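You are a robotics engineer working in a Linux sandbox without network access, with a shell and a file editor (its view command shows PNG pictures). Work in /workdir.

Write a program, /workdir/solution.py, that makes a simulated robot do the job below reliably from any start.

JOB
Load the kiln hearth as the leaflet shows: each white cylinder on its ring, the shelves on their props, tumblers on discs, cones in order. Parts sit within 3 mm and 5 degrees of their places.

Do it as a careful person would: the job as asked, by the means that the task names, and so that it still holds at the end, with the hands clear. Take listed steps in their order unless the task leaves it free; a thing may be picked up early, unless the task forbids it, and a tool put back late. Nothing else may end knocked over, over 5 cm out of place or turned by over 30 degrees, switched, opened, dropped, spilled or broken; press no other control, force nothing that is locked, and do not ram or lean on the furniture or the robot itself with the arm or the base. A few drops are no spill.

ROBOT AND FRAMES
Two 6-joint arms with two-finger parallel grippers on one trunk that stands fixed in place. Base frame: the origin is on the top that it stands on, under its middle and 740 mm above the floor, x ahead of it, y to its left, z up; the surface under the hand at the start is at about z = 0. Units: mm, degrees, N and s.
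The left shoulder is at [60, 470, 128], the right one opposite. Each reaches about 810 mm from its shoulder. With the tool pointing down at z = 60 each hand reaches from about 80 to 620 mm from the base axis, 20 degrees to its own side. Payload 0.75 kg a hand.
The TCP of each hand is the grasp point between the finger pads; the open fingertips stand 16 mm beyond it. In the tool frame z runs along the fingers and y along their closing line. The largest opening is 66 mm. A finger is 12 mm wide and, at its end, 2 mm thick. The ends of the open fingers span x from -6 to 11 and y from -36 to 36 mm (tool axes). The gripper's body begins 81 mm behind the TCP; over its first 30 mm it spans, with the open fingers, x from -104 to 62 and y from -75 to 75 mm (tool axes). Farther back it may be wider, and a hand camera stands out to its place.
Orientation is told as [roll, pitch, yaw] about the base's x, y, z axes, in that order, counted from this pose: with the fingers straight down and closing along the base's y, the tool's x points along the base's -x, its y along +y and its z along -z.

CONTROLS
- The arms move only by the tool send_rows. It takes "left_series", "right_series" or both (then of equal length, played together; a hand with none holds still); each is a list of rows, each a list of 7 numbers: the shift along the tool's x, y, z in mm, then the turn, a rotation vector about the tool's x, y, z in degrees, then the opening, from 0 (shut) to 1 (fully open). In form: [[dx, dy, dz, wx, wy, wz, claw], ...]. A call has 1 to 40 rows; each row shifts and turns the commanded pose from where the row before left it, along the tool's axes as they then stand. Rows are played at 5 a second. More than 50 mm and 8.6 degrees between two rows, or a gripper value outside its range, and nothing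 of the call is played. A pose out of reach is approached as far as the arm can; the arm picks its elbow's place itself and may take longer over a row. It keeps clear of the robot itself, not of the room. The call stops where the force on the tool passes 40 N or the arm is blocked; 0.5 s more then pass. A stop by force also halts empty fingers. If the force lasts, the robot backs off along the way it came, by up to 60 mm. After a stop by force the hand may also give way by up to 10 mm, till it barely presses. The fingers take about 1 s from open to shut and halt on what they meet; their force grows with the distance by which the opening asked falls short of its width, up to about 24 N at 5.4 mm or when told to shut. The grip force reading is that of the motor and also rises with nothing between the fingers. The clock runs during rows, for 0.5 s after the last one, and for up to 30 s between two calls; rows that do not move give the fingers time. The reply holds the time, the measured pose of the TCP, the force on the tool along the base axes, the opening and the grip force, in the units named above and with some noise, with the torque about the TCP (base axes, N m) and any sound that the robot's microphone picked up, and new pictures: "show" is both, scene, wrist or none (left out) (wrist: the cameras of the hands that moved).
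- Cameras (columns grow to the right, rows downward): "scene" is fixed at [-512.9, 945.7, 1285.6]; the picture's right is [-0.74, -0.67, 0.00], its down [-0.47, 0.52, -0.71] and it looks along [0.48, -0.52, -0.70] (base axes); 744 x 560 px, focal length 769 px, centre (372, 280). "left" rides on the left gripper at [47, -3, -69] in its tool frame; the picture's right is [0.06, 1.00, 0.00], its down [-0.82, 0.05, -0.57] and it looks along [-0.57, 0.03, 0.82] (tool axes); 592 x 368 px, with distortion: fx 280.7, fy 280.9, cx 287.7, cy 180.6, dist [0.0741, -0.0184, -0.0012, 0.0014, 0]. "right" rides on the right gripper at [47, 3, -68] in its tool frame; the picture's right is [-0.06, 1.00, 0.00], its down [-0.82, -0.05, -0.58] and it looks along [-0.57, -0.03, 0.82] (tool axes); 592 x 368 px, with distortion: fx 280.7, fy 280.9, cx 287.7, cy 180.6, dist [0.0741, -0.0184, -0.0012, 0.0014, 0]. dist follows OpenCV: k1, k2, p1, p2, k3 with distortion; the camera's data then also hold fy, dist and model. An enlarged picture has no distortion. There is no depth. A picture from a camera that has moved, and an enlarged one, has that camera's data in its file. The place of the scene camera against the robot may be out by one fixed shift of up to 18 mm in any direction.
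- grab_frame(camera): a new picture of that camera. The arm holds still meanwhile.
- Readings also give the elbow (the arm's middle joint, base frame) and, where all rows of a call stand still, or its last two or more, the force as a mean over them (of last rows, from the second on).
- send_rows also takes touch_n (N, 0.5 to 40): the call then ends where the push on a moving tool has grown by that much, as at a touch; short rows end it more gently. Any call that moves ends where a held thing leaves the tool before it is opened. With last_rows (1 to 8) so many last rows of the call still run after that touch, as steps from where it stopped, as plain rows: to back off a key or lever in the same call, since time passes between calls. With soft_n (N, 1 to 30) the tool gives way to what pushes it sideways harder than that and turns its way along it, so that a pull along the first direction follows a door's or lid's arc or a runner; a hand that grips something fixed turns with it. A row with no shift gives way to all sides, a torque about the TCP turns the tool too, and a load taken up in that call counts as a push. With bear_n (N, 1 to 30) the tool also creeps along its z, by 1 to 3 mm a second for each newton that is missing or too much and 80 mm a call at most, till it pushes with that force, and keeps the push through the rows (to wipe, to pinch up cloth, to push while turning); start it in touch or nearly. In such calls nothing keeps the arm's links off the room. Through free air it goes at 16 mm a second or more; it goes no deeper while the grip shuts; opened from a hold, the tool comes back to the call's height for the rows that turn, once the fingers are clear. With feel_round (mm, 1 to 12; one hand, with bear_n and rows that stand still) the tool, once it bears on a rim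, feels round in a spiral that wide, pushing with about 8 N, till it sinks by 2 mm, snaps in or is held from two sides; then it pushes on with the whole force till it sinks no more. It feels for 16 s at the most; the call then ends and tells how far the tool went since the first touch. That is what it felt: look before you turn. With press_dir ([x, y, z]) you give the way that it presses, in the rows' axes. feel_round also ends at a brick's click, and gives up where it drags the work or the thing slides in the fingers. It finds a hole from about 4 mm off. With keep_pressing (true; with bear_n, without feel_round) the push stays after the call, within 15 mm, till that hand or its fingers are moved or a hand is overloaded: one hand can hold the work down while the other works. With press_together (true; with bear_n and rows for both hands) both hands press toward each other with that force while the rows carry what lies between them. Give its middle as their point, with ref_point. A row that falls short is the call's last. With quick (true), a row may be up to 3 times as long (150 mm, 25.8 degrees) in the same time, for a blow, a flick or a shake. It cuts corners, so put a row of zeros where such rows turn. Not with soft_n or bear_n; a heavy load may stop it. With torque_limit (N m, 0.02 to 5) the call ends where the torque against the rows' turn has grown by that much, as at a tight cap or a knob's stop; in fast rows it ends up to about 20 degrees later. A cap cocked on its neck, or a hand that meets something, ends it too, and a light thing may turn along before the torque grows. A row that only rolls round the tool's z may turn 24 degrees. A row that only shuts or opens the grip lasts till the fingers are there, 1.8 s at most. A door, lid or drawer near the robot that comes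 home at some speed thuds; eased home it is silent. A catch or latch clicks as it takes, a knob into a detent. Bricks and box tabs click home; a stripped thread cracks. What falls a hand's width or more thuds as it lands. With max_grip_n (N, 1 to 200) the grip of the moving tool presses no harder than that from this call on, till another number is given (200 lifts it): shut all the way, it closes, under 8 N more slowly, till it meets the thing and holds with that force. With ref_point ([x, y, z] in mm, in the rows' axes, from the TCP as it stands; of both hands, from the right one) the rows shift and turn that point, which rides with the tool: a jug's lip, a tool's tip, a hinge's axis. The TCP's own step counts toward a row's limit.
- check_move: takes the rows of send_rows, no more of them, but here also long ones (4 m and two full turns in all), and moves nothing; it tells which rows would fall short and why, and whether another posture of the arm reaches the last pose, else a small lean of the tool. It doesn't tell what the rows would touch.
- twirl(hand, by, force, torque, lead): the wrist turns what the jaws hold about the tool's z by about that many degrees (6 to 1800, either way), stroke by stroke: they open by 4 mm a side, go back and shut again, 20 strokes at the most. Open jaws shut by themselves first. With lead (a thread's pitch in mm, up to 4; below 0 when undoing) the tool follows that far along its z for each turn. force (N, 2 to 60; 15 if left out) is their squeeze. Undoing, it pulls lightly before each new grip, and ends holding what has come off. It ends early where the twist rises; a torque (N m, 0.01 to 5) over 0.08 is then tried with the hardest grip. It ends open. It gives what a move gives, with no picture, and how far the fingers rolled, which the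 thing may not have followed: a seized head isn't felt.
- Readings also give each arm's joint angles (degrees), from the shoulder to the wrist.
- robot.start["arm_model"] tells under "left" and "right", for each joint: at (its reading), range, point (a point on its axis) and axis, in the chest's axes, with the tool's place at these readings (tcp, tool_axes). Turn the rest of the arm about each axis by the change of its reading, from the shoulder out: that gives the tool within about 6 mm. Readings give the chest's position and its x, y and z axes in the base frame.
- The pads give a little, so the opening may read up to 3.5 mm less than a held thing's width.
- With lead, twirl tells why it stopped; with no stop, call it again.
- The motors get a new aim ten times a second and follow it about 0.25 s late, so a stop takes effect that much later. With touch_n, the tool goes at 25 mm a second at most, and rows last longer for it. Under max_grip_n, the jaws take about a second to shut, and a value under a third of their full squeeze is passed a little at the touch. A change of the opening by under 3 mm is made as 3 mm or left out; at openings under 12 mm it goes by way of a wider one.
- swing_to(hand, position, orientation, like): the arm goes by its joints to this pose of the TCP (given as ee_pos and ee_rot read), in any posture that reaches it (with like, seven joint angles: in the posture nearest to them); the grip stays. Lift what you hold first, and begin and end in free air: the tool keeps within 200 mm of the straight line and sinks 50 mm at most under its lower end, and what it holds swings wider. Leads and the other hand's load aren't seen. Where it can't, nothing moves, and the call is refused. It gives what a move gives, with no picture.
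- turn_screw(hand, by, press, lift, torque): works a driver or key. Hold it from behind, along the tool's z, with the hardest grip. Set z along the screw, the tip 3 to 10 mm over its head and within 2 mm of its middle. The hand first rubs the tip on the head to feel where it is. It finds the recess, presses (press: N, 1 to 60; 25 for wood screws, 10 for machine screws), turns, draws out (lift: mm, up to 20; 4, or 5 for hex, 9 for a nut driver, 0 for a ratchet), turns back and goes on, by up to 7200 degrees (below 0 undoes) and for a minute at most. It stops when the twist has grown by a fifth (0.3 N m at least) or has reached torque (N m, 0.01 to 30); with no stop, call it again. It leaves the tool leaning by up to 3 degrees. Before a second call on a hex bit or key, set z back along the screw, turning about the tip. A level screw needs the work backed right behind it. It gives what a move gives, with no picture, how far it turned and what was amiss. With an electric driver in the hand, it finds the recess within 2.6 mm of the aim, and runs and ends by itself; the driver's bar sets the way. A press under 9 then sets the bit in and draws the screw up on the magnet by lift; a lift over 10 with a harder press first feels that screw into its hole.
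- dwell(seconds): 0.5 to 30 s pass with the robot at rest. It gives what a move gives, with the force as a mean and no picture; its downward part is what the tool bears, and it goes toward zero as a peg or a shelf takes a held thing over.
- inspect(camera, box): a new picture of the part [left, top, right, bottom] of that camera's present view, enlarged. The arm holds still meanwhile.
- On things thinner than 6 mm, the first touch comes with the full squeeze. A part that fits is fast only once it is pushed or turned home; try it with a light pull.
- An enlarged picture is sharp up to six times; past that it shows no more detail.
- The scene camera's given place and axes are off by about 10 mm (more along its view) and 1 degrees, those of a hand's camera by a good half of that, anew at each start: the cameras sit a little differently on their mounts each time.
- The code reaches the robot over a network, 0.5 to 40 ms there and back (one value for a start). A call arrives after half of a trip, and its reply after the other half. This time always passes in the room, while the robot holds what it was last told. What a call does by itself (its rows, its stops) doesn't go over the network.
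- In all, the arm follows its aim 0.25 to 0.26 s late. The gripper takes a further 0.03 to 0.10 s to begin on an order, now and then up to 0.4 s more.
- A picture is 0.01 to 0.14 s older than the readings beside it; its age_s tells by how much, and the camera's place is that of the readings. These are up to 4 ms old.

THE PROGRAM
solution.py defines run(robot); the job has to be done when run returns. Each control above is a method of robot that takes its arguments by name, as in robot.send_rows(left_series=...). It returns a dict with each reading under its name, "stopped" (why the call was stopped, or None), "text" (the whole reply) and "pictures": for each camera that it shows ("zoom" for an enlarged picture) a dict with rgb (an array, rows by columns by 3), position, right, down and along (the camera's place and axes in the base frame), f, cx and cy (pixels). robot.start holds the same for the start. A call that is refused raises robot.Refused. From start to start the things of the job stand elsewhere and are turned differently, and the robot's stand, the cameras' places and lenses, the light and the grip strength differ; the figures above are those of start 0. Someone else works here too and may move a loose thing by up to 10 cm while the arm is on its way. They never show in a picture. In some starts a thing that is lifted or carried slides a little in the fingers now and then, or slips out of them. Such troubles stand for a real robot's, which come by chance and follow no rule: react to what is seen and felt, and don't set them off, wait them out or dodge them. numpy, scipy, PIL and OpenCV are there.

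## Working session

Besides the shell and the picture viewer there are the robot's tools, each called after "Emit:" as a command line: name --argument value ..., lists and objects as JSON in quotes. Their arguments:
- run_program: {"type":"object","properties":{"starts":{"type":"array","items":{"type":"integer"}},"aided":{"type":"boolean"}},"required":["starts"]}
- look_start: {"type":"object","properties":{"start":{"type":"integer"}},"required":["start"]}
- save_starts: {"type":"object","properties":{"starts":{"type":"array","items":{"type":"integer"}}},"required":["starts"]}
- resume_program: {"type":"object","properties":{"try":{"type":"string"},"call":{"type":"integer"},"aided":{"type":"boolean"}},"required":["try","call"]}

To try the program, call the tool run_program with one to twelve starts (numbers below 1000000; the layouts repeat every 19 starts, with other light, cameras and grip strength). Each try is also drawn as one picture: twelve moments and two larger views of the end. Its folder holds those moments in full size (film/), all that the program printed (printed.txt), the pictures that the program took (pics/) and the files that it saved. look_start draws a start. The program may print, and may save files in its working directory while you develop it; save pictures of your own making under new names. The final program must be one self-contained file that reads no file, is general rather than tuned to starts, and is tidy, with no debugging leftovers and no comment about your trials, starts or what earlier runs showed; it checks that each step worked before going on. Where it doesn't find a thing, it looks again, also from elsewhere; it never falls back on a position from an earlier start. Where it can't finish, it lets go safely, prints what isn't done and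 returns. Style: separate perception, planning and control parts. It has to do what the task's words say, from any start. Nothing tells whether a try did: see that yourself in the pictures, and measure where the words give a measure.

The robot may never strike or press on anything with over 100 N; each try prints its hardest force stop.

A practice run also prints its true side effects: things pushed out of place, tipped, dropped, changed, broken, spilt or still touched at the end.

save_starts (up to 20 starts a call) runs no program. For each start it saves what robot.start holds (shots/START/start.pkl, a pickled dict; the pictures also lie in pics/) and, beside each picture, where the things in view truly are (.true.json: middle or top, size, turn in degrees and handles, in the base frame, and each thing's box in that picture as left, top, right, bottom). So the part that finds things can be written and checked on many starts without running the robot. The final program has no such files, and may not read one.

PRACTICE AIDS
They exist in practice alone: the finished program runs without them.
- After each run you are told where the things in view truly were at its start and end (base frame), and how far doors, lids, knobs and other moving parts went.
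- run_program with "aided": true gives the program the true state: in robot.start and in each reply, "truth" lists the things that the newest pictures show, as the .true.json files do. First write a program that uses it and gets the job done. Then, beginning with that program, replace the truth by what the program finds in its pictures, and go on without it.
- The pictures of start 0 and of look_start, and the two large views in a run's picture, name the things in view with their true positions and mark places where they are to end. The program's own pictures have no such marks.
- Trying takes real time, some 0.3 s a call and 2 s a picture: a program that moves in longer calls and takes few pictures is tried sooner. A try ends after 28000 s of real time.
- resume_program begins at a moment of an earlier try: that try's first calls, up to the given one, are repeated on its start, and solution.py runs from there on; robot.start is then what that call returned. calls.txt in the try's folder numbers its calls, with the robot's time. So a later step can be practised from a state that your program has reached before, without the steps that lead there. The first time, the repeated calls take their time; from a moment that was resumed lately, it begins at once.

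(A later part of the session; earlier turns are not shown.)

```bash
cd /workdir; cat src/f1_arm.py src/g1_cell.py src/g2_survey.py
```

```text
# ======================================================================================================
# Control: one arm
# ======================================================================================================

class Trouble(Exception):
    """A step did not go as planned."""


class Lost(Trouble):
    """A part is not where it should be; it is likely near a spot."""

    def __init__(self, message, near):
        super().__init__(message)
        self.near = near


class Shifted(Trouble):
    """The hearth is not where it should be."""


def read_tool(reply, hand):
    rotation = Rotation.from_euler("xyz", reply[f"{hand}_ee_rot"], degrees=True).as_matrix()
    return make_pose(rotation @ np.diag([-1.0, 1.0, -1.0]), reply[f"{hand}_ee_pos"])


def rows_between(start, end):
    """Shifts and turns, along the tool's axes and within a row's limits, that lead from one pose to another."""
    twist = twist_between(start, end)
    count = int(max(np.linalg.norm(twist[:3]) / 48, np.linalg.norm(twist[3:]) / 8.3)) + 1
    poses = [blend(start, end, i / count) for i in range(count + 1)]
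    steps = [inverse(a) @ b for a, b in zip(poses, poses[1:])]
    return [[*step[:3, 3].tolist(), *turn_vector(step[:3, :3]).tolist()] for step in steps]


class Arm:
    """An arm's readings and motions.

    Each joint sags under its command and stops short of it by its friction. So the command leads by the sag
    and, while the joint is to turn, by the friction's band. Both are learnt from every free motion.
    """

    BAND = np.array([0.1, 0.9, 0.4, 0.07, 0.1, 0.1])
    NEGLIGIBLE = np.array([0.05, 0.08, 0.12, 0.08, 0.08, 0.2])

    def __init__(self, robot, hand):
        self.robot, self.hand, self.side = robot, hand, SIDES[hand]
        self.command = read_tool(robot.start, hand)
        mount, drawn = inverse(self.command) @ camera_pose(robot.start["pictures"][hand]), CAMERA_PLACE * [1, self.side, 1]
        if np.linalg.norm(mount[:3, 3] - drawn) < 3:   # the difference is only the reading's error
            mount[:3, 3] = drawn
        self.model = ArmModel(self.side, mount)
        self.sag, self.band = np.array([0, -1.0, -0.35, 0, -0.1, 0]), self.BAND
        self.asked_opening, self.bias = WIDEST, np.zeros(6)
        self.note(robot.start)

    def note_camera(self, picture):
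        """The camera's pose is the finer reading; the tool's readings are made to agree with it."""
        tool = camera_pose(picture) @ inverse(self.model.given_mount)
        self.joints, self.bias = solve_joints(self.side, tool), twist_between(read_tool(self.reply, self.hand), tool)

    def note(self, reply):
        tool = read_tool(reply, self.hand)
        self.joints = solve_joints(self.side, motion(self.bias, tool[:3, 3]) @ tool)
        self.opening = reply[f"{self.hand}_finger_gap"]
        self.force = np.array(reply[f"{self.hand}_wrist_force"])
        self.reply = reply

    @property
    def tool(self):
        return self.model.tool(self.joints)

    @property
    def holding(self):
        return self.asked_opening == 0 and self.opening > 1.5

    def bodies(self):
        return arm_bodies(self.model.frames(self.joints), self.opening)

    def send(self, rows, **options):
        """Play rows; after a stop the command is where the tool stands."""
        for first in range(0, len(rows), 40):
            series = [[*row, self.asked_opening / WIDEST] for row in rows[first:first + 40]]
            reply = self.robot.send_rows(**{f"{self.hand}_series": series}, show="none", **options)
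            self.note(reply)
            if reply["stopped"] or "short" in reply["text"]:
                self.command = read_tool(reply, self.hand)
                log("STOP", reply["text"])  # dev
                raise Trouble(f"the {self.hand} arm stopped: {reply['stopped'] or 'a row fell short'}")

    def play(self, waypoints, free=True):
        """Lead the joints through the waypoints, one for each row, and leave them at rest within their bands."""
        trail = np.vstack([[self.joints] * 3, waypoints])
        ways = np.clip((trail[3:] - trail[:-3]) / self.NEGLIGIBLE, -1, 1) ** 3
        leads = np.vstack([ways, ways[-1], np.zeros(6)]) * self.band + self.sag
        rows = []
        for command in link_frames(self.side, np.vstack([waypoints, [waypoints[-1]] * 2]) + leads)[:, 6]:
            rows += rows_between(self.command, command)
            self.command = command
        self.send(rows)
        trace(self, trail, ways, free)  # dev
        if free:
            short, far = waypoints[-1] - self.joints, np.abs(trail[-1] - trail[0]).max() > 12
            self.sag = self.sag + (0.9 if far else 0.45) * np.abs(ways[-1]) * short
            self.band = np.clip(self.band + (not far) * 0.15 * ways[-1] * short, 0.5 * self.BAND, 1.6 * self.BAND)

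    def follow(self, path, stride=40.0, free=True):
        """Go along a path of joint angles."""
        self.play(paced(self.side, np.vstack([self.joints, path]), stride), free)

    def glide(self, tool, stride=8.0, free=True):
        """Go in a straight line to a pose of the tool."""
        path = self.model.joints(straight_line(self.tool, tool))
        if np.isnan(path).any():
            raise Trouble(f"the {self.hand} arm can't reach that far")
        self.follow(path[1:], stride, free)

    def back_off(self, shift):
        """Go by a shift, or by as much of it as can be reached."""
        path = self.model.joints(straight_line(self.tool, shifted(self.tool, shift)))[1:]
        path = path[np.cumsum(np.isnan(path[:, 0])) == 0]
        if len(path):
            self.follow(path, 10.0, free=False)

    def settle(self, tool, within=0.6):
        """Bring the tool, which is already near, precisely to a pose."""
        for _ in range(7):
            miss = twist_between(self.tool, tool)
            if np.linalg.norm(miss * [1, 1, 0.7, 0.8, 0.8, 0.8]) < within:
                break
            self.glide(tool, 5.0)
            within *= 1.12
        log(f"   settled after {_}", twist_between(tool, self.tool))  # dev

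    def anchor(self):
        """Give the arm a command that is known exactly, where it stands."""
        position, orientation = (list(self.reply[f"{self.hand}_ee_{name}"]) for name in ("pos", "rot"))
        self.command = read_tool(self.reply, self.hand)
        self.note(self.robot.swing_to(hand=self.hand, position=position, orientation=orientation,
                                      like=list(self.reply[f"{self.hand}_joint angles"])))

    def set_fingers(self, opening, force=FIRM):
        """Open or shut the fingers while the arm holds still."""
        self.asked_opening = float(np.clip(opening, 0, WIDEST))
        self.send([[0.0] * 6] * 3, max_grip_n=float(force))


# ======================================================================================================
# Control: both arms among the things on the table
# ======================================================================================================

class Cell:
    def __init__(self, robot):
        self.world = World()
        self.arms = [Arm(robot, hand) for hand in SIDES]
        self.cameras = {arm: WristCamera(robot, arm) for arm in self.arms}
        self.scene = SceneCamera(robot, self.arms)

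    def obstacles(self, arm, *without):
        others = [body for other in self.arms if other is not arm for body in other.bodies()]
        return [GROUND, *self.world.bodies(*without), *others]

    def go(self, arm, goal, held=None):
        """Take an arm, and the part that it holds, round everything known to a posture."""
        load = held and Body(held.shape, inverse(arm.tool) @ held.pose)
        opening = max(arm.opening, arm.asked_opening)
        route = plan_route(arm.model, arm.joints, goal, opening, self.obstacles(arm, held), load)
        if route is None:
            raise Trouble(f"the {arm.hand} arm has no free way")
        try:
            arm.follow(route, 28.0 if held else 42.0)
        finally:
            if held:
                held.pose = arm.tool @ load.pose

    def park(self, arm, watched=None):
        """Fold an arm away, if it can be, where it hides the least of the hearth or of some points from the scene camera."""
        middle = WORKTOP[0] if self.world.hearth is None else self.world.hearth.position[:2]
        watched = watched or [level_grid(middle, 130, 170, 25) + height * Z for height in (40, 200)]
        posture = parking_posture(arm.model, self.obstacles(arm), self.scene.pose[:3, 3], watched)
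        for _ in range(2):
            if travel(arm.joints, posture) > 8:
                with contextlib.suppress(Trouble):
                    self.go(arm, posture)

    def make_way(self, arm):
        for other in self.arms:
            if other is not arm and travel(other.joints, PARKS).min() > 8:
                self.park(other)


# ======================================================================================================
# Control: moving the cameras to calibrate them and to find the things
# ======================================================================================================

SURVEY_ROUNDS = [[(200, 480), (200, 250), (350, 340), (500, 250), (520, 480)],
                 [(330, 600), (90, 330), (130, 100), (370, 60), (350, 350), (620, 330), (620, 600)],
                 [(180, 560), (60, 220), (240, 150), (260, 400), (440, 200), (450, 450), (650, 450)]]


class Surveyor:
    def __init__(self, cell):
        self.cell, self.world = cell, cell.world
        self.random, self.searches = np.random.default_rng(0), 0

    def sight_from_scene(self):
        """Find the hearth with the scene camera; while the arms hide it, they are parked in other ways."""
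        cell = self.cell
        for posture in [None, *PARKS]:
            for arm in cell.arms:
                with contextlib.suppress(Trouble):
                    cell.park(arm) if posture is None else cell.go(arm, posture)
            pose, support = find_hearth(cell.scene.tiles(1)[0])
            hearth = Body(HEARTH, pose)
            sighting = support > 0.3 and sight_hearth(cell.scene.view(hearth.corners, 1.3), hearth)
            if sighting:
                return flat_pose(*pose[:2, 3], 0, yaw_of(pose)), sighting
        raise Trouble("the hearth was not found")

    def sight_from_arm(self, arm, sightings):
        """Look at the hearth from many postures, and refine the arms' models with each look."""
        cell, hearth, seen = self.cell, self.world.hearth, sightings[arm]
        for count in (10, 6, 6):
            target = hearth.position + Z * HEARTH_TOP
            for posture in calibration_postures(arm.model, target, arm.joints, cell.obstacles(arm), count, self.random):
                with contextlib.suppress(Trouble):
                    cell.go(arm, posture)
                sighting = sight_hearth(cell.cameras[arm].view(hearth.corners, 1.1 if len(seen) > 2 else 1.7), hearth)
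                if sighting:
                    sighting.joints = arm.joints
                    seen.append(sighting)
                    models, hearth.pose = calibrate([a.model for a in sightings], list(sightings.values()), hearth.pose)
                    for each, model in zip(sightings, models):
                        each.model = model
            log(arm.hand, "sightings", len(seen), np.array([np.linalg.norm(twist_between(arm.model.camera(s.joints), hearth.pose @ s.camera, hearth.position)[:3]) for s in seen]))  # dev
            if len(seen) >= 8:
                return cell.park(arm)
        raise Trouble(f"the {arm.hand} hand's camera does not see the hearth")

    def calibrate(self):
        """Calibrate the arms and the cameras on the hearth; anew if the hearth was moved meanwhile."""
        cell = self.cell
        for arm in cell.arms:
            arm.anchor()
        pose, sighting = self.sight_from_scene()
        for _ in range(3):
            self.world.hearth, before = Body(HEARTH, pose), sighting
            sightings = {arm: [] for arm in cell.arms}
            with contextlib.suppress(Trouble):
                for arm in cell.arms:
                    self.sight_from_arm(arm, sightings)
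            pose, sighting = self.sight_from_scene()
            moved = twist_between(inverse(before.camera), inverse(sighting.camera))
            log("hearth in scene moved", moved)  # dev
            if min(map(len, sightings.values())) >= 8 and np.linalg.norm(moved[:2]) < 2 and np.linalg.norm(moved[3:]) < 1:
                cell.scene.pose = place_scene_camera(cell.scene, sighting, self.world.hearth)
                return
        raise Trouble("the cameras could not be calibrated")

    def look_from_above(self, arm, target, distance, shuffle, slants=(10, 25, 35)):
        """Views of a spot from a near posture; or, with some shuffle (degrees), from one that is less near."""
        cell = self.cell
        postures = viewpoints(arm.model, target, (distance,), slants)
        ways = travel(arm.joints, postures) + self.random.uniform(0, shuffle, len(postures))
        postures = postures[np.argsort(ways)[:80]]
        postures = postures[arm_clearance(arm.model, postures, WIDEST, cell.obstacles(arm)) >= 40]
        cell.make_way(arm)
        for posture in postures[:20:7]:
            with contextlib.suppress(Trouble):
                arm.asked_opening = WIDEST
                cell.go(arm, posture)
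                return cell.cameras[arm].tiles(2)
        return []

    def scene_views(self, centres, half):
        """Views of squares round some centres; of those that a parked arm hides, also with that arm swung aside."""
        cell = self.cell
        squares = [np.vstack([level_grid(centre, half, half, half / 4) + z * Z for z in (0, 70)]) for centre in centres]
        views = [cell.scene.view(square, 1.0) for square in squares]
        for arm in cell.arms:
            unseen = [square[hidden(arm.model, arm.joints, square, cell.scene.pose[:3, 3])] for square in squares]
            again = [square for square, points in zip(squares, unseen) if len(points) > 0.2 * len(square)]
            if again:
                cell.park(arm, [np.vstack(unseen)])
                views += [cell.scene.view(square, 1.0) for square in again]
                cell.park(arm)
        return views

    def survey_views(self, spots, shuffle):
        """For each camera, views of the whole worktop."""
        cell, views = self.cell, {}
        for arm in cell.arms:
            views[cell.cameras[arm]] = [view for x, y in spots
                                        for view in self.look_from_above(arm, np.array([x, y * arm.side, 20.0]), 380, shuffle)]
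            cell.park(arm)
        views[cell.scene] = self.scene_views(itertools.product((140, 370, 600), np.arange(-2, 3) * 250), 120)
        return views

    def find_missing(self, views, grid):
        world = self.world
        found = find_parts(views, world.missing, world.hints, grid, world.supports, world.bodies()) if world.missing else []
        for c in found: log(f"  found {c.part.kind.name} {c.part.position} tilt {angle_between(c.part.pose[:3, 2], Z):.0f} sup {c.fit.support:.2f} col {c.colour:.2f}")  # dev
        world.parts += [part(candidate.part.kind, seated(candidate.part)) for candidate in found]

    def survey(self):
        """Find the table, the fixtures, the parts and whatever else lies about."""
        world, by_camera = self.world, self.survey_views(SURVEY_ROUNDS[0], 0)
        for camera, views in by_camera.items():
            camera.neutral = balance_colours(views)
        views = sum(by_camera.values(), [])
        wanted = [(BOARDS[1], 280 * Y), (BOARDS[-1], -280 * Y), (LEAFLET, 160 * X), (TABLETOP, -20 * X)]
        found = find_fixtures(views, [(shape, world.hearth.position + offset) for shape, offset in wanted], world.hearth)
        log("fixtures", *[f"{b.position[:2]} {yaw_of(b.pose):.1f} {f.support:.2f};" for b, f in found], "hearth", world.hearth.position)  # dev
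        *world.boards, leaflet, world.table = [body for body, _ in found]
        world.fixtures = [leaflet]
        self.find_missing(views, level_grid(*WORKTOP, GRID))
        world.clutter = find_clutter(views, world.bodies(), world.table)
        world.fixtures.append(Body(WALLS, world.table.pose))

    def search(self, near):
        """Look for the missing parts round a spot, from two sides."""
        cell = self.cell
        arm = min(cell.arms, key=lambda each: np.linalg.norm(each.tool[:3, 3] - near))
        views = [view for shuffle in (0, 150) for view in self.look_from_above(arm, near * [1, 1, 0] + 30 * Z, 340, shuffle)]
        cell.park(arm)
        views += self.scene_views(rectangle(160, 160, *near[:2]), 90)
        self.find_missing(views, level_grid(near[:2], 170, 170, GRID))

    def search_everywhere(self, rounds):
        """While parts are missing, look over the whole worktop again, each time from elsewhere."""
        for _ in range(rounds):
            if self.world.missing:
                self.searches += 1
                spots, shuffle = SURVEY_ROUNDS[self.searches % len(SURVEY_ROUNDS)], 60 * (self.searches // 2)
                self.find_missing(sum(self.survey_views(spots, shuffle).values(), []), level_grid(*WORKTOP, GRID))

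    def views_of_load(self, shuffle):
        """Slanting views from both hands, lined up with the hearth and its load."""
        world, views = self.world, []
        middle = np.mean([body.position for body in world.load], axis=0)
        for arm in self.cell.arms:
            own = self.look_from_above(arm, middle, 300, shuffle, (40, 50))
            fit = line_up(own, world.load, middle, (3, 3, 3, 1, 1, 1), 5.0, world.bodies(*world.load))
            log(f"  review {arm.hand} {len(own)} sup {fit.support:.2f}", twist_between(np.eye(4), fit.shift, middle))  # dev
            views += own
            self.cell.park(arm)
        return views

    def follow_hearth(self):
        """Find the hearth anew; its load has gone along with it."""
        world, cell = self.world, self.cell
        for arm in cell.arms:
            cell.park(arm)
        pose, _ = find_hearth(cell.scene.tiles(1)[0])
        shift = flat_pose(*pose[:2, 3], 0, yaw_of(pose)) @ inverse(world.hearth.pose)
        views, pivot = [cell.scene.view(transform(shift, world.hearth.corners), 1.6)], world.hearth.position
        fits = [register(views, world.load, pivot, (150, 150, 0.1, 0.02, 0.02, 30), reach, start=start)
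                for start, reach in ((shift, 4.0), (np.eye(4), 4.0), (np.eye(4), 20.0))]
        shift = max(fits, key=lambda fit: fit.merit).shift
        for body in world.load:
            body.pose = shift @ body.pose

    def review(self, limits):
        """Look the load over. A part that two looks show to be gone or beyond its limit no longer counts as loaded."""
        world, faults = self.world, dict(self.world.loaded)
        for shuffle in (0, 120):
            if faults:
                views = self.views_of_load(shuffle)
                snap("review", views, world.load)  # dev
                errors = {slot: measure_loaded(views, world, slot) for slot in PLAN if slot in faults}
                faults = {slot: error for slot, error in errors.items() if error > limits[slot]}
        for slot, error in faults.items():
            log("FAULT", slot.name, f"{error:.2f}")  # dev
            (world.unload if error < np.inf else world.forget)(world.loaded[slot])
        if np.inf in faults.values():
            self.search(world.hearth.position)
```

```bash
cd /workdir; cat src/g3_handling.py src/h_job.py
```

```text
# ======================================================================================================
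# Control: picking and placing, guided by the cameras
# ======================================================================================================

NUDGES = np.vstack([np.zeros((2, 3)), at_height(polygon(0.8, 3), 0)])   # of the aim, on each try at a recess
ARM_DRIFT = np.diag(np.repeat([1.0, 0.3], 3) ** 2)   # the covariance of a calibrated arm's error
IN_HAND = (1.2, 0.3, 1.2, 0.5, 1.0, 0.7)             # how well a part's place in the fingers is known, along the tool's axes


class Handler:
    """Carries out one transfer."""

    def __init__(self, cell, transfer, slot):
        self.cell, self.world, self.transfer, self.slot = cell, cell.world, transfer, slot
        self.arm, self.thing = transfer.arm, transfer.thing
        self.camera, self.calibrated = cell.cameras[self.arm], self.arm.model
        self.width, self.opening = float(transfer.grasp.widths), float(transfer.grasp.openings)
        self.origin = self.thing.pose
        self.grip = None     # the tool's pose in the frame of the part, while that is held
        self.mishap = None   # where the tool was when trouble came

    @property
    def others(self):
        return self.world.bodies(self.thing)

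    def lose(self, thing, why):
        self.world.forget(thing)
        raise Lost(f"the {thing.kind.name} {why}", thing.position)

    def check_surroundings(self, spot):
        """Make sure that the loose parts round a spot are still where they were."""
        near = [other for other in self.world.loose
                if other is not self.thing and np.linalg.norm(other.position - spot) < 200]
        if near:
            points = np.vstack([other.corners for other in near])
            views = [self.camera.view(points, 1.1), self.cell.scene.view(points, 1.1)]
            for other in near:
                if not still_there(views, other, self.world.bodies(other)):
                    self.lose(other, "is no longer where it was")

    def sight_resting(self, views, reach):
        """Measure the part; as the level that it rests on is known, an error of height is the arm's."""
        arm, thing = self.arm, self.thing
        fit = fit_resting(views, thing, self.others, reach)
        found = part(thing.kind, fit.shift @ thing.pose)
        log(f"   sight {twist_between(thing.pose, found.pose)} sup {fit.support:.2f} ev {fit.evidence:.0f}"); snap("sight", views, [found], self.others)  # dev
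        if fit.support < 0.4 and fit.expected > 25:
            self.lose(thing, "is not where it should be")
        thing.pose = seated(found)
        arm.model = arm.model.moved(make_pose(position=thing.position - found.position))

    def close_up(self, padding=1.4):
        return [self.camera.view(self.thing.corners, padding)]

    def approach(self):
        """Bring the open fingers round the part; returns the grasp in the part's frame."""
        arm, thing, cell = self.arm, self.thing, self.cell
        grip = inverse(thing.pose) @ self.transfer.tool
        cell.make_way(arm)
        arm.asked_opening = self.opening
        cell.go(arm, arm.model.joints(lookout(arm.model, self.transfer.tool, self.opening, cell.obstacles(arm))))
        self.sight_resting(self.close_up(1.8), 8.0)
        self.check_surroundings(thing.position)
        if Relief(self.others).room((thing.pose @ grip)[None], hand_points([self.opening])[0])[0] < 0.6 * TIGHTEST:
            raise Trouble(f"there is no room for that grasp on the {thing.kind.name}")
        up = way_out(thing.pose @ grip)
        arm.glide(shifted(thing.pose @ grip, HOVER * up), 20.0)
        self.sight_resting(self.close_up(), 4.0)
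        arm.settle(shifted(thing.pose @ grip, HOVER * up), 1.2)
        arm.glide(shifted(thing.pose @ grip, 4 * up), 10.0)
        self.sight_resting(self.close_up(), 3.0)
        arm.settle(shifted(thing.pose @ grip, 4 * up), 0.9)
        arm.glide(thing.pose @ grip, 3.0, free=False)
        log("   at grasp", twist_between(thing.pose @ grip, arm.tool))  # dev
        return grip

    def grasp(self):
        """Shut the fingers on the part, and measure where that has left it."""
        arm, thing, grip = self.arm, self.thing, self.approach()
        arm.set_fingers(0, self.transfer.grasp.forces)
        log(f"   gap {arm.opening:.1f} of {self.width:.1f}", twist_between(thing.pose @ grip, arm.tool))  # dev
        if not arm.holding or not -4.5 < arm.opening - self.width < (4.0 if thing.kind in CONES else 1.5):
            raise Trouble(f"the fingers did not close squarely on the {thing.kind.name}")
        across, closing = arm.tool[:3, :2].T
        centring = closing * (closing @ twist_between(thing.pose @ grip, arm.tool)[:3])
        centred = Body(thing.shape, motion(np.append(centring, across * self.transfer.skew), transform(arm.tool, PADS)) @ thing.pose)
        views = self.close_up()
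        fit = register(views, [centred], centred.position, (0.7, 0.7, 0.3, 0.5, 0.5, 1.5), 1.5, self.others)
        log(f"   closed {twist_between(np.eye(4), inverse(arm.tool) @ fit.shift @ arm.tool, 9 * Z)} sup {fit.support:.2f} ev {fit.evidence:.0f}"); snap("closed", views, [Body(thing.shape, fit.shift @ centred.pose)], self.others)  # dev
        self.origin = thing.pose = fit.shift @ centred.pose
        self.grip = inverse(thing.pose) @ arm.tool

    def slide(self, goal):
        self.move_part(shifted(self.thing.pose, (goal[:3, 3] - self.thing.position) * [1, 1, 0]), 6.0, free=False)
        self.let_go(goal)
        self.sight_resting(self.close_up(1.8), 8.0)

    def raise_part(self):
        self.move_part(shifted(self.thing.pose, HOVER * Z), 9.0)
        self.arm.model = self.calibrated
        self.sight_held(self.close_up())

    def track(self):
        self.thing.pose = self.arm.tool @ inverse(self.grip)

    def move_part(self, pose, stride, within=None, free=True):
        """Take the held part in a straight line to a pose, and settle it there if a tolerance is given."""
        try:
            self.arm.glide(pose @ self.grip, stride, free)
            if within:
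                self.arm.settle(pose @ self.grip, within)
        finally:
            self.track()

    def sight_held(self, views):
        arm, thing = self.arm, self.thing
        if not arm.holding:
            raise Trouble(f"the {thing.kind.name} slipped out")
        self.track()
        fit = fit_held(views, thing, arm.tool, self.others)
        snap("held", views, [Body(thing.shape, fit.shift @ thing.pose)], self.others)  # dev
        self.adopt(fit)
        return fit

    def adopt(self, fit):
        """Take over a fit of the held part, if the pictures bear it out."""
        if fit.support > 0.4:
            self.thing.pose = fit.shift @ self.thing.pose
            self.grip = inverse(self.thing.pose) @ self.arm.tool

    def look_over_load(self):
        """Views of the part from the hand and from afar, lined up with the load; and the covariance of the arm's error."""
        arm, world, pivot = self.arm, self.world, transform(self.arm.tool, PADS)
        load, others = world.load, world.bodies(*world.load)
        near = [*self.close_up(), self.camera.view(np.vstack([body.corners for body in load]), 1.0)]
        afar = [self.cell.scene.view(self.thing.corners, 1.3)]
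        fit = line_up(near, load, pivot, ARM_DRIFT, 2.5, others)
        arm.model = arm.model.moved(inverse(fit.shift))
        check = line_up(afar, load, pivot, (0.8, 0.8, 0.8, 0.05, 0.05, 0.05), 2.0, others)
        log(f"   drift {twist_between(np.eye(4), fit.shift, pivot)} sup {fit.support:.2f} ev {fit.evidence:.0f} scene {twist_between(np.eye(4), check.shift, pivot)[:3]} {check.support:.2f}/{check.evidence:.0f}"); snap("drift", [near[1], *afar], load, others)  # dev
        if max(fit.support, check.support) < 0.3 and fit.expected > 100:
            raise Shifted("the hearth is no longer where it was")
        if self.slot.depth and self.slot.bases:   # a socket leaves so little play that its plaque is measured each time
            plaque = world.loaded[self.slot.bases[0]]
            found = register(near, [plaque], plaque.position, (1, 1, 0.1, 0.05, 0.05, 1), 3.0, world.bodies(plaque))
            log(f"   plaque {twist_between(np.eye(4), found.shift, plaque.position)} {found.support:.2f}/{found.evidence:.0f}")  # dev
            if found.support > 0.5:
                plaque.pose = found.shift @ plaque.pose
                line_up(afar, [plaque], pivot, (0.4, 0.4, 0.4, 0.02, 0.02, 0.02), 1.0, world.bodies(plaque))
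        for view in (near[0], *afar):
            blank_edges(view, load, others)
        return near[:1], afar, doubt(fit, ARM_DRIFT)

    def sight_over_load(self):
        """Measure the held part against the load: with the hand's camera, and then what that leaves open from afar."""
        near, afar, spread = self.look_over_load()
        spread = spread + doubt(self.sight_held(near), tool_spread(self.arm.tool, IN_HAND))
        fit = register(afar, [self.thing], transform(self.arm.tool, PADS), spread, 2.5, self.others, play=0.3)
        log(f"   afar {twist_between(np.eye(4), fit.shift, fit.pivot)} {fit.support:.2f}/{fit.evidence:.0f}")  # dev
        self.adopt(fit)

    def bring_above(self, goals):
        """Carry the part over the best of the goals; returns that goal and the height from which to let go."""
        arm, thing, relief = self.arm, self.thing, Relief(self.others)
        for _ in range(4):
            goal, drop = plan_placing(arm, thing, self.width, goals, relief)
            above = shifted(goal, HOVER * Z)
            if np.linalg.norm(twist_between(thing.pose, above)) < 10:
                return goal, drop
            self.cell.go(arm, arm.model.joints(above @ self.grip), thing)
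            self.sight_held(self.close_up())
        raise Trouble(f"the {thing.kind.name} keeps moving in the fingers")

    def lower(self, pose, depth):
        """Bring the part down to a pose: without pressing on a level, and into a recess while it goes on sinking."""
        def height():
            return self.thing.position[2] - pose[2, 3]

        if not depth:
            self.move_part(shifted(pose, 0.007 * self.thing.shape.bounds[1] * Z), 3.0, free=False)
        before = np.inf
        while depth and 1.2 < height() < before - 0.7:
            before = height()
            self.move_part(shifted(pose, max(before - 4.5, -2.0) * Z), 3.0, free=False)

    def has_arrived(self, pose, depth, slack):
        """Whether the held part is near enough to a pose to be let go."""
        across, height, angle = map(np.linalg.norm, np.split(twist_between(pose, self.thing.pose), [2, 3]))
        return angle < 3 * slack and (across < 2 * slack and height < 0.4 * depth if depth else across < slack and height < 3 * slack)

    def set_down(self, pose, depth, slack):
        """Settle the part just over a pose and lower it; again if the joints' friction has led it astray."""
        for growth in (1.0, 1.15, 1.3):
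            self.move_part(shifted(pose, (depth + 2.8) * Z), 5.0, 0.6 * slack)
            above = twist_between(pose, self.thing.pose)  # dev
            self.lower(pose, depth)
            log("   lowered", above[:3], twist_between(pose, self.thing.pose), self.arm.force)  # dev
            if self.has_arrived(pose, depth, growth * slack):
                break

    def aim(self, goal, final):
        """Measure the held part; returns the goal, brought up to date."""
        if not final:
            self.sight_held(self.close_up())
            return goal
        self.sight_over_load()
        return nearest_symmetry(self.thing.kind, self.world.target(self.slot), goal)

    def place(self, goals, final):
        """Set the part down at one of the goals, let go once it is seen to be there, and see where it has come to rest."""
        depth, slack = (self.slot.depth, 0.9) if final else (0.0, 2.0)
        for attempt, nudge in enumerate(NUDGES):
            goal, drop = self.bring_above(goals)
            if not final:
                self.check_surroundings(goal[:3, 3])
            for height in (12, 5)[:1 + (depth > POCKET_DEPTH)]:
                self.move_part(shifted(self.aim(goal, final), (drop + depth + height) * Z), 10.0)
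            goal = self.aim(goal, final)
            self.set_down(shifted(goal, drop * Z + nudge * (depth > 0)), depth, slack)
            goal = self.aim(goal, final)
            log("   at goal", twist_between(shifted(goal, drop * Z), self.thing.pose))  # dev
            if self.has_arrived(shifted(goal, drop * Z), depth, slack * (1.9 + 0.3 * attempt)):
                return self.release(goal, final)
            self.lift()
        raise Trouble(f"the {self.thing.kind.name} does not go into its place")

    def straighten(self, goal):
        """Set a part right where it lies, with its riders in it."""
        self.set_down(self.aim(goal, True), 0.0, 0.7)
        self.release(goal, True)

    def release(self, goal, final):
        self.let_go(goal)
        self.sight_resting(sum(self.look_over_load()[:2], []) if final else self.close_up(), 5.0)

    def lift(self):
        self.arm.back_off(HOVER * Z)
        self.track()

    def let_go(self, goal):
        self.arm.set_fingers(self.opening)
        self.thing.pose, self.grip = goal, None
        self.arm.back_off(HOVER * way_out(self.arm.tool))

    def put_aside(self):
        """Get rid of the held part: on a free spot, or where it was taken, or else on whatever lies under it."""
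        thing, relief = self.thing, Relief(self.others)
        self.lift()
        for downs in ([-Z], thing.kind.rests[1:2], None):
            goals = self.origin[None] if downs is None else relay_poses(thing.kind, relief, self.world.table, thing.position, downs)
            try:
                return self.place(goals, False)
            except Trouble as trouble:
                log("   put aside:", trouble)  # dev
                if self.grip is None:
                    raise
                if not self.arm.holding:
                    return self.recover()
        with contextlib.suppress(Trouble):
            self.arm.back_off(Z * (relief.height(thing.corners) - thing.corners[:, 2]).max())
        self.track()
        self.let_go(thing.pose)
        self.lose(thing, "had to be let go")

    def recover(self):
        """After trouble, leave the hand empty and clear of the part."""
        arm = self.arm
        if self.grip is not None and arm.holding and not self.world.riders(self.thing):
            return self.put_aside()
        if arm.holding:
            arm.set_fingers(self.opening)
        if self.grip is not None:
            self.track()
        arm.back_off(HOVER * way_out(arm.tool))
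        if self.grip is not None:
            self.lose(self.thing, "slipped out")

    def run(self):
        try:
            self.grasp()
            if self.transfer.grasp.forces == GENTLE:
                return self.slide(self.transfer.goal)
            if self.world.riders(self.thing):
                return self.straighten(self.transfer.goal)
            self.raise_part()
            self.place(self.transfer.goal[None], self.transfer.final)
        except Trouble as trouble:
            log("TROUBLE", trouble)  # dev
            self.mishap = self.arm.tool[:3, 3]
            self.recover()
            raise
        finally:
            self.arm.model = self.calibrated


# ======================================================================================================
# The job
# ======================================================================================================

class Job:
    """Loads the leaflet's places in their order, and checks each."""

    MOST_STEPS = 18   # for any one place

    def __init__(self, robot):
        self.cell = Cell(robot)
        self.world = self.cell.world
        self.surveyor = Surveyor(self.cell)
        self.planner = Planner(self.world, self.cell.arms)
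        self.steps, self.placings = Counter(), Counter()

    @property
    def open_slots(self):
        return [slot for slot in PLAN if slot not in self.world.loaded]

    def prepare(self):
        self.surveyor.calibrate()
        self.surveyor.survey()
        self.surveyor.search_everywhere(2)

    def choose(self, slot):
        """The next transfer for a slot. While there is none, the parts for it are looked at anew."""
        world = self.world
        for _ in range(5):
            if not any(thing.kind is slot.kind for thing in world.loose):
                self.surveyor.search_everywhere(2)
            transfer = self.planner.next_transfer(slot)
            if transfer:
                return transfer
            log("NOTE no transfer")  # dev
            world.trim_clutter(5.0)
            for thing in [thing for thing in world.loose if thing.kind is slot.kind]:
                world.forget(thing)
                self.surveyor.search(thing.position)
        raise Trouble(f"no {slot.kind.name} was found that the hands can take")

    def limit(self, slot):
        """The share of the tolerance that a part may use: the more often it was placed, the more."""
        return min(0.58 + 0.08 * self.placings[slot], 0.93)

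    def review(self):
        """Look the load over; a part that others hold in place is only taken up again if it is beyond the tolerance."""
        free = [slot for slot, thing in self.world.loaded.items() if not slot.depth and self.planner.topmost(thing) is thing]
        self.surveyor.review({slot: self.limit(slot) + 0.06 if slot in free else 1.0 for slot in PLAN})

    def advance(self, slot):
        """Count a part that is seen at a slot as loaded, or else make one transfer towards that."""
        self.steps[slot] += 1
        if self.steps[slot] > self.MOST_STEPS:
            raise Trouble(f"the {slot.name} could not be brought to its place")
        for thing in self.world.loose:
            if thing.kind is slot.kind and self.world.error(slot, thing) < self.limit(slot):
                self.world.loaded[slot] = thing
                return
        checkpoint(self)  # dev
        transfer = self.choose(slot)
        log(f"{slot.name}: {transfer.thing.kind.name} at {transfer.thing.position} by {transfer.arm.hand} tilt {angle_between(transfer.tool[:3, 2], -Z):.0f} skew {transfer.skew} cost {transfer.cost:.1f} final {transfer.final} to {transfer.goal[:3, 3]}")  # dev
        self.world.unload(transfer.thing)
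        handler = Handler(self.cell, transfer, slot)
        try:
            handler.run()
            self.placings[slot] += transfer.final
            if transfer.final: log(f"RESULT {slot.name} {3 * self.world.error(slot, transfer.thing):.1f} mm {misplacement(transfer.thing, self.world.target(slot))[1]:.1f} deg")  # dev
        except Trouble as trouble:
            self.take_stock(transfer, trouble)
            if np.linalg.norm((handler.mishap - self.world.hearth.position)[:2]) < 220:
                self.review()

    def take_stock(self, transfer, trouble):
        """After a transfer has failed, find what has moved and note what to shun."""
        if isinstance(trouble, Shifted):
            self.surveyor.follow_hearth()
        else:
            self.planner.failures.append((transfer, 0.4 if isinstance(trouble, Lost) else 1.0))
        if isinstance(trouble, Lost):
            log("LOST", trouble)  # dev
            self.surveyor.search(trouble.near)
            self.surveyor.search_everywhere(2)

    def work(self):
        """Load everything; the load is looked over before the shelves cover it, and at the end."""
        for stage in (list(itertools.takewhile(lambda slot: slot.kind is not SHELF, PLAN)), PLAN):
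            while self.open_slots and self.open_slots[0] in stage:
                self.advance(self.open_slots[0])
                if not self.open_slots or self.open_slots[0] not in stage:
                    self.review()

    def withdraw(self):
        for arm in self.cell.arms:
            self.cell.park(arm)


def run(robot):
    job = Job(robot)
    try:
        job.prepare()
        job.work()
    except (Trouble, robot.Refused) as trouble:
        print(f"Stopped: {trouble}.")
    job.withdraw()
    names = [slot.name for slot in job.open_slots]
    print(f"Not loaded: {', '.join(names)}." if names else "The hearth is loaded as the leaflet shows.")
```

```bash
cd /workdir; cat src/d2_finder.py
```

```text
# ======================================================================================================
# Perception: finding the fixtures and the parts
# ======================================================================================================

WORKTOP = (np.array([340.0, 0.0]), 390.0, 760.0)   # the middle and the half sizes of the area to search
GRID = 3.0
SEARCH_ORDER = [[SHELF, DISC, GREEN, BLUE, *CONES, TILE], [WIDE, MEDIUM, NARROW, PROP], [PLAQUE]]


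def balance_colours(views):
    """Take the commonest colour on the table, in the views of one camera, as its neutral grey."""
    grid = level_grid(*WORKTOP, 12)
    tints = np.vstack([view.tints(grid[view.sees(grid)]) + view.neutral for view in views])
    tints = tints[np.isfinite(tints[:, 0])]
    neutral = np.median(tints, 0)
    for width in (0.15, 0.08, 0.05, 0.05):
        neutral = np.average(tints, 0, np.exp(-(np.linalg.norm(tints - neutral, axis=1) / width) ** 4) + 1e-9)
    for view in views:
        view.neutral = neutral
    return neutral


def likeness(tints, kind):
    """How well colours match a kind's, whose saturation may vary with the light, from 0 to 1."""
    miss, spread = tints - kind.tint, 0.08 + kind.mottle
    paler = miss @ unit(kind.tint)
    square = (dot(miss, miss) - paler ** 2) / spread ** 2 + (paler / (spread + 0.25 * np.linalg.norm(kind.tint))) ** 2
    return np.nan_to_num(np.exp(-0.5 * square), nan=0.7 if np.linalg.norm(kind.tint) < 0.4 else 0.1)


def colour_match(views, thing, others):
    """How well the pictures show the part's colour where it is supposed to be."""
    solid = thing.shape.solids[-1]
    points = transform(thing.pose, solid.centre + 0.7 * (solid.surface[::3] - solid.centre))
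    tints = [view.tints(points[view.sees(points, others)]) for view in views]
    return likeness(np.vstack(tints), thing.kind).mean() if sum(map(len, tints)) else 0.0


def showing(views, body, others=(), most=8):
    """The views that show the body best."""
    points = transform(body.pose, body.shape.thinned(24).samples[:, :3])
    near = [view for view in views if view.contains(points).any()]
    worth = np.array([view.sees(points, others).mean() * (view.focal / np.linalg.norm(view.eye - body.position)) ** 0.5
                      for view in near])
    return [near[index] for index in np.argsort(-worth)[:most] if worth[index] > 0]


class Scan:
    """A shape's turns, tried at a patch of places in some views, and the evidence for each."""

    def __init__(self, shape, poses, places, step, views, coverage=1.0):
        middle = places.mean(0)
        self.shape, self.step, self.views, self.weights = shape, step, views, (coverage + 0.7) ** -0.8
        self.poses, self.offsets = shifted(poses, middle), places - middle
        self.ratings = np.zeros((len(poses), len(places)))


def run_scans(views, scans):
    for view in views:
        for scan in scans:
            if view in scan.views:
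                scan.ratings += scan.weights * rate_poses(view, scan.shape, scan.poses, scan.offsets, scan.step)
        for cell in [cell for cell in view.charts if cell == "powers" or cell < 4]:
            del view.charts[cell]


def patches(places, size):
    """The places' indices, grouped by their level and by squares of the size."""
    keys = np.floor(places / [size, size, 1]) @ [1, 1e3, 1e6]
    return [np.flatnonzero(keys == key) for key in np.unique(keys)]


def best_poses(scans, count, apart):
    """The best rated poses of the scans that lie apart from each other."""
    if not scans:
        return []
    poses = np.concatenate([shifted(scan.poses[scan.ratings.argmax(0)], scan.offsets) for scan in scans])
    ratings = np.concatenate([scan.ratings.max(0) for scan in scans])
    return [poses[column] for _, column in best_ratings(ratings[None], poses[:, :3, 3], count, apart)]


def find_fixtures(views, wanted, hearth):
    """The level poses of large things, each given as its shape and the middle of the area where it may be."""
    poses = np.array([flat_pose(0, 0, 0, yaw) for yaw in np.arange(-12, 13, 3)])
    scans = []
    for shape, middle in wanted:
        grid, thin = level_grid(middle, 140, 220, 8.0), shape.thinned(180)
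        near = showing(views, Body(shape, flat_pose(*middle)), most=24)
        scans.append([Scan(thin, poses, grid[patch], 8.0, near) for patch in patches(grid, 150)])
    run_scans(views, sum(scans, []))
    found = []
    for (shape, _), own in zip(wanted, scans):
        trials = [Body(shape, pose) for pose in best_poses(own, 4, 14)]
        fits = [register(showing(views, body, most=20), [body], body.position, (15, 15, 1, 0.2, 0.2, 3), 9, [hearth],
                         play=0.7) for body in trials]
        fit, body = max(zip(fits, trials), key=lambda pair: pair[0].merit)
        pose = fit.shift @ body.pose
        found.append((Body(shape, flat_pose(*pose[:2, 3], 0, yaw_of(pose))), fit))
    return found


def resting_places(grid, supports):
    """The points of a level grid, raised to the top of what lies there; both levels near an edge."""
    places, covered = [], np.zeros(len(grid), bool)
    tops = [(transform(body.pose, solid.corners)[:, 2].max(), body, solid) for body in supports
            for solid in body.shape.solids if np.ptp(solid.corners, axis=0)[:2].min() > 28]
    for top, body, solid in sorted(tops, key=lambda entry: -entry[0]):
        inside = transform(inverse(body.pose), grid)
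        inside[:, 2] = solid.centre[2]
        planes = solid.planes[np.abs(solid.planes[:, 2]) < 0.5]
        depth = (inside @ planes[:, :3].T + planes[:, 3]).max(1)
        places.append(grid[~covered & (depth < 5)] + Z * round(top))
        covered |= depth < -5
    return np.vstack([*places, grid[~covered]])


def busy(views, places):
    """Which places have edges near them in most views, unlike the bare table."""
    votes, seen = np.zeros(len(places)), np.zeros(len(places))
    for view in views:
        inside = np.flatnonzero(view.contains(places))
        if len(inside):
            pixels, depth = view.project(places[inside])
            edged = ((view.tensor[::2, ::2, 0] + view.tensor[::2, ::2, 2] * 1.0) * TENSOR_UNIT > FAINT_EDGE ** 2)
            free = cv2.distanceTransform((~edged).astype(np.uint8), cv2.DIST_L2, 3)
            columns, rows = (pixels / 2).astype(int).T
            votes[inside] += 2 * free[rows, columns] * depth / view.focal < 30
            seen[inside] += 1
    return votes > 0.6 * seen


def rest_scans(views, kind, down, places, sights):
    """Scans for a kind lying with one direction down, at those places where its colour shows."""
    rest = kind.resting(down, 0, 0, 0, 0)
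    extent = np.ptp(transform(rest, kind.shape.corners), axis=0)
    step = 2 * GRID if np.sort(extent)[1] > 40 else GRID
    stride = min(20, np.degrees(3 * step / extent[:2].max()))
    poses = np.array([kind.resting(down, 0, 0, 0, yaw) for yaw in kind.yaws(down, stride)])
    keep = np.all(np.round(places[:, :2] / GRID) % round(step / GRID) == 0, axis=1)
    places, sights = places[keep], sights[:, keep]
    if kind is SHELF and down is kind.rests[0]:
        racked = places[:, 2] == BOARD_TOP
        places, sights = places[racked] + Z * (SLAT_TOP - BOARD_TOP), sights[:, racked]
    votes, seen = np.zeros(len(places)), np.zeros(len(places))
    for view, sight in zip(views, sights):
        inside = np.flatnonzero(sight)
        inside = inside[view.contains(places[inside] + rest[:3, 3])]
        votes[inside] += likeness(view.tints(places[inside] + rest[:3, 3]), kind) > 0.2
        seen[inside] += 1
    likely = votes > 0.3 * seen
    places, sights, thin = places[likely], sights[:, likely], kind.shape.thinned(100)
    scans = []
    for patch in patches(places, 100):
        if kind is SHELF:
            near = showing(views, Body(thin, shifted(rest, places[patch].mean(0))))
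            scans.append(Scan(thin, poses, places[patch], step, near))
            continue
        shares = sights[:, patch].mean(1)
        chosen = [index for index in np.argsort(-shares) if shares[index] > 0.15]
        chosen = chosen[:np.searchsorted(np.cumsum(shares[chosen]), 4.5) + 1]
        scans.append(Scan(thin, poses, places[patch], step, [views[index] for index in chosen],
                          sights[chosen][:, patch].sum(0)))
    return scans


@dataclass
class Candidate:
    part: Part
    fit: Fit
    colour: float

    @property
    def credible(self):
        return self.fit.support > 0.45 and self.colour > 0.35 and self.fit.evidence > 25

    @property
    def plain(self):
        return self.credible and self.fit.support > 0.66


def examine(views, thing, others, reach=6.0, play=0.6):
    """Fit a part to the views: as it would lie on a level, or leaning if that fits clearly better."""
    views = showing(views, thing, others)

    def fit_from(start, sink, lean):
        return register(views, [thing], thing.position, (8, 8, sink, lean, lean, 12), reach, others, start, play)

    fit = fit_from(np.eye(4), 1.5, 0.8)
    if fit.support > 0.17 and thing.kind is not SHELF:
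        leaning = fit_from(fit.shift, 5, 10)
        if leaning.merit > fit.merit + 0.05 * fit.evidence:
            level = motion(twist_between(np.eye(4), leaning.shift, thing.position) * [1, 1, 0, 0, 0, 1], thing.position)
            fit = max(fit, fit_from(level, 1.5, 0.8), key=lambda f: f.merit)
            fit = leaning if leaning.merit > fit.merit + 0.05 * fit.evidence else fit
    found = part(thing.kind, fit.shift @ thing.pose)
    return Candidate(found, fit, colour_match(views, found, others) if views else 0.0)


def overlap(a, b, depth=4.0):
    """Whether two bodies reach into each other, or a part has sunk into a fixture."""
    if not isinstance(b, Part):
        return b.distance(a.position[None])[0] < -2 or b.distance(a.corners).min() < -8
    if np.linalg.norm(a.position - b.position) > a.shape.bounds[1] + b.shape.bounds[1] + 20:
        return False
    if {a.kind, b.kind} - {*CONES} == {PLAQUE} and abs(a.position[2] - b.position[2]) > 22:   # a cone in its socket
        return False
    inner = [np.vstack([transform(body.pose, s.centre + (s.surface - s.centre) * share)
                        for s in body.shape.solids for share in (1.0, 0.5, 0.0)]) for body in (a, b)]
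    thin = min(np.ptp(s.corners, axis=0).min() for body in (a, b) for s in body.shape.solids)
    return min(a.distance(inner[1]).min(), b.distance(inner[0]).min()) < -min(depth, 0.4 * thin)


def ranked_candidates(views, kind, scans, count, others):
    """Examine a kind's best rated poses till so many are plainly there or the tries are used up."""
    candidates = []
    for pose in best_poses(scans, 25 * count, 12):
        plain = [candidate.part for candidate in candidates if candidate.plain]
        if len(plain) >= count or len(candidates) >= 2 * count + 3:
            break
        if not any(overlap(part(kind, pose), body, 9.0) for body in plain):
            candidates.append(examine(views, part(kind, pose), [*others, *plain]))
    return candidates


def best_explanation(views, candidates, missing, others):
    """The credible candidates that explain the most without reaching into each other."""
    chosen = []
    for candidate in sorted(candidates, key=lambda c: -c.fit.merit * c.colour):
        kind, known = candidate.part.kind, [*others, *(c.part for c in chosen)]
        if candidate.fit.support > 0.3 and sum(c.part.kind is kind for c in chosen) < missing[kind]:
            if not any(overlap(candidate.part, body) for body in known):
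                if not candidate.plain:
                    candidate = examine(views, candidate.part, known, 3.0)
                if candidate.credible:
                    chosen.append(candidate)
    return chosen


def find_parts(views, missing, hints, grid, supports, others):
    """Look for the missing parts (a count for each kind) among the other bodies: as hinted, and over a grid of places.

    What is plainly seen in its usual way of lying is accepted first, which narrows the search for the rest.
    """
    places = resting_places(grid, supports)
    places = places[np.min([body.distance(places + 4 * Z) for body in others if body not in supports], axis=0) > 0]
    places = places[busy(views, places + 10 * Z)]
    tall = [body for body in others if body.shape is LEAFLET]
    sights = np.array([view.open_to(places + 20 * Z, tall) for view in views])
    found, doubtful, lacking = [], [examine(views, hint, others) for hint in hints], dict(missing)
    for rank, group in itertools.product(range(max(len(kind.rests) for kind in missing)), SEARCH_ORDER):
        kinds = [kind for kind in group if lacking.get(kind) and rank < len(kind.rests)]
        if kinds:
            known = [*others, *(candidate.part for candidate in found)]
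            free = np.all([c.part.distance(places + 4 * Z) > 3 for c in found] + [places[:, 2] >= 0], axis=0)
            scans = {kind: rest_scans(views, kind, kind.rests[rank], places[free], sights[:, free]) for kind in kinds}
            run_scans(views, sum(scans.values(), []))
            fresh = [c for kind in kinds for c in ranked_candidates(views, kind, scans[kind], lacking[kind], known)]
            chosen = best_explanation(views, doubtful + fresh, lacking, known)
            doubtful = [candidate for candidate in chosen if not candidate.plain]
            for candidate in chosen:
                if candidate.plain:
                    found.append(candidate)
                    lacking[candidate.part.kind] -= 1
    return found + doubtful


def find_clutter(views, known, table):
    """Bodies for whatever else lies on the table: the space that is coloured, not grey, in every view of it."""
    step, levels = 10.0, (12, 28, 44, 60, 76)
    grid = level_grid(*WORKTOP, step)
    grid = grid[table.distance(grid - 20 * Z) < -9]
    points = np.vstack([grid + Z * level for level in levels])
    points = points[np.min([body.distance(points) for body in known], axis=0) > 10]
    votes, seen = np.zeros(len(points)), np.zeros(len(points))
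    for view in views:
        explained = np.zeros(view.size[::-1], np.uint8)
        for corners in (transform(body.pose, solid.corners) for body in known for solid in body.shape.solids):
            pixels, depth = view.project(corners)
            if depth.min() > 10:
                cv2.fillConvexPoly(explained, cv2.convexHull(pixels.astype(np.int32)), 1)
        explained = cv2.dilate(explained, np.ones((9, 9), np.uint8))
        inside = np.flatnonzero(view.open_to(points, ()))
        pixels = view.project(points[inside])[0]
        on_table = table.distance(view.on_level(pixels, -20)) < 0
        coloured = np.linalg.norm(np.nan_to_num(view.tints(points[inside])), axis=1) > 0.3
        counts = ~explained[tuple(pixels.astype(int).T[::-1])].astype(bool) & (on_table | ~coloured)
        votes[inside] += coloured & counts
        seen[inside] += counts
    points = points[(votes >= 2) & (votes > 0.85 * seen)]
    if len(points) < 2:
        return []
    groups = fcluster(linkage(points), 1.7 * step, "distance")
    cell = block((-step, -step, -16), (step, step, 12)).corners
    heaps = [points[groups == group] for group in np.unique(groups)]
    return [Body(solids_shape(Solid((heap[:, None] + cell).reshape(-1, 3))), np.eye(4))
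            for heap in heaps if len(heap) >= 12 and heap[:, 2].min() <= levels[1]]
```

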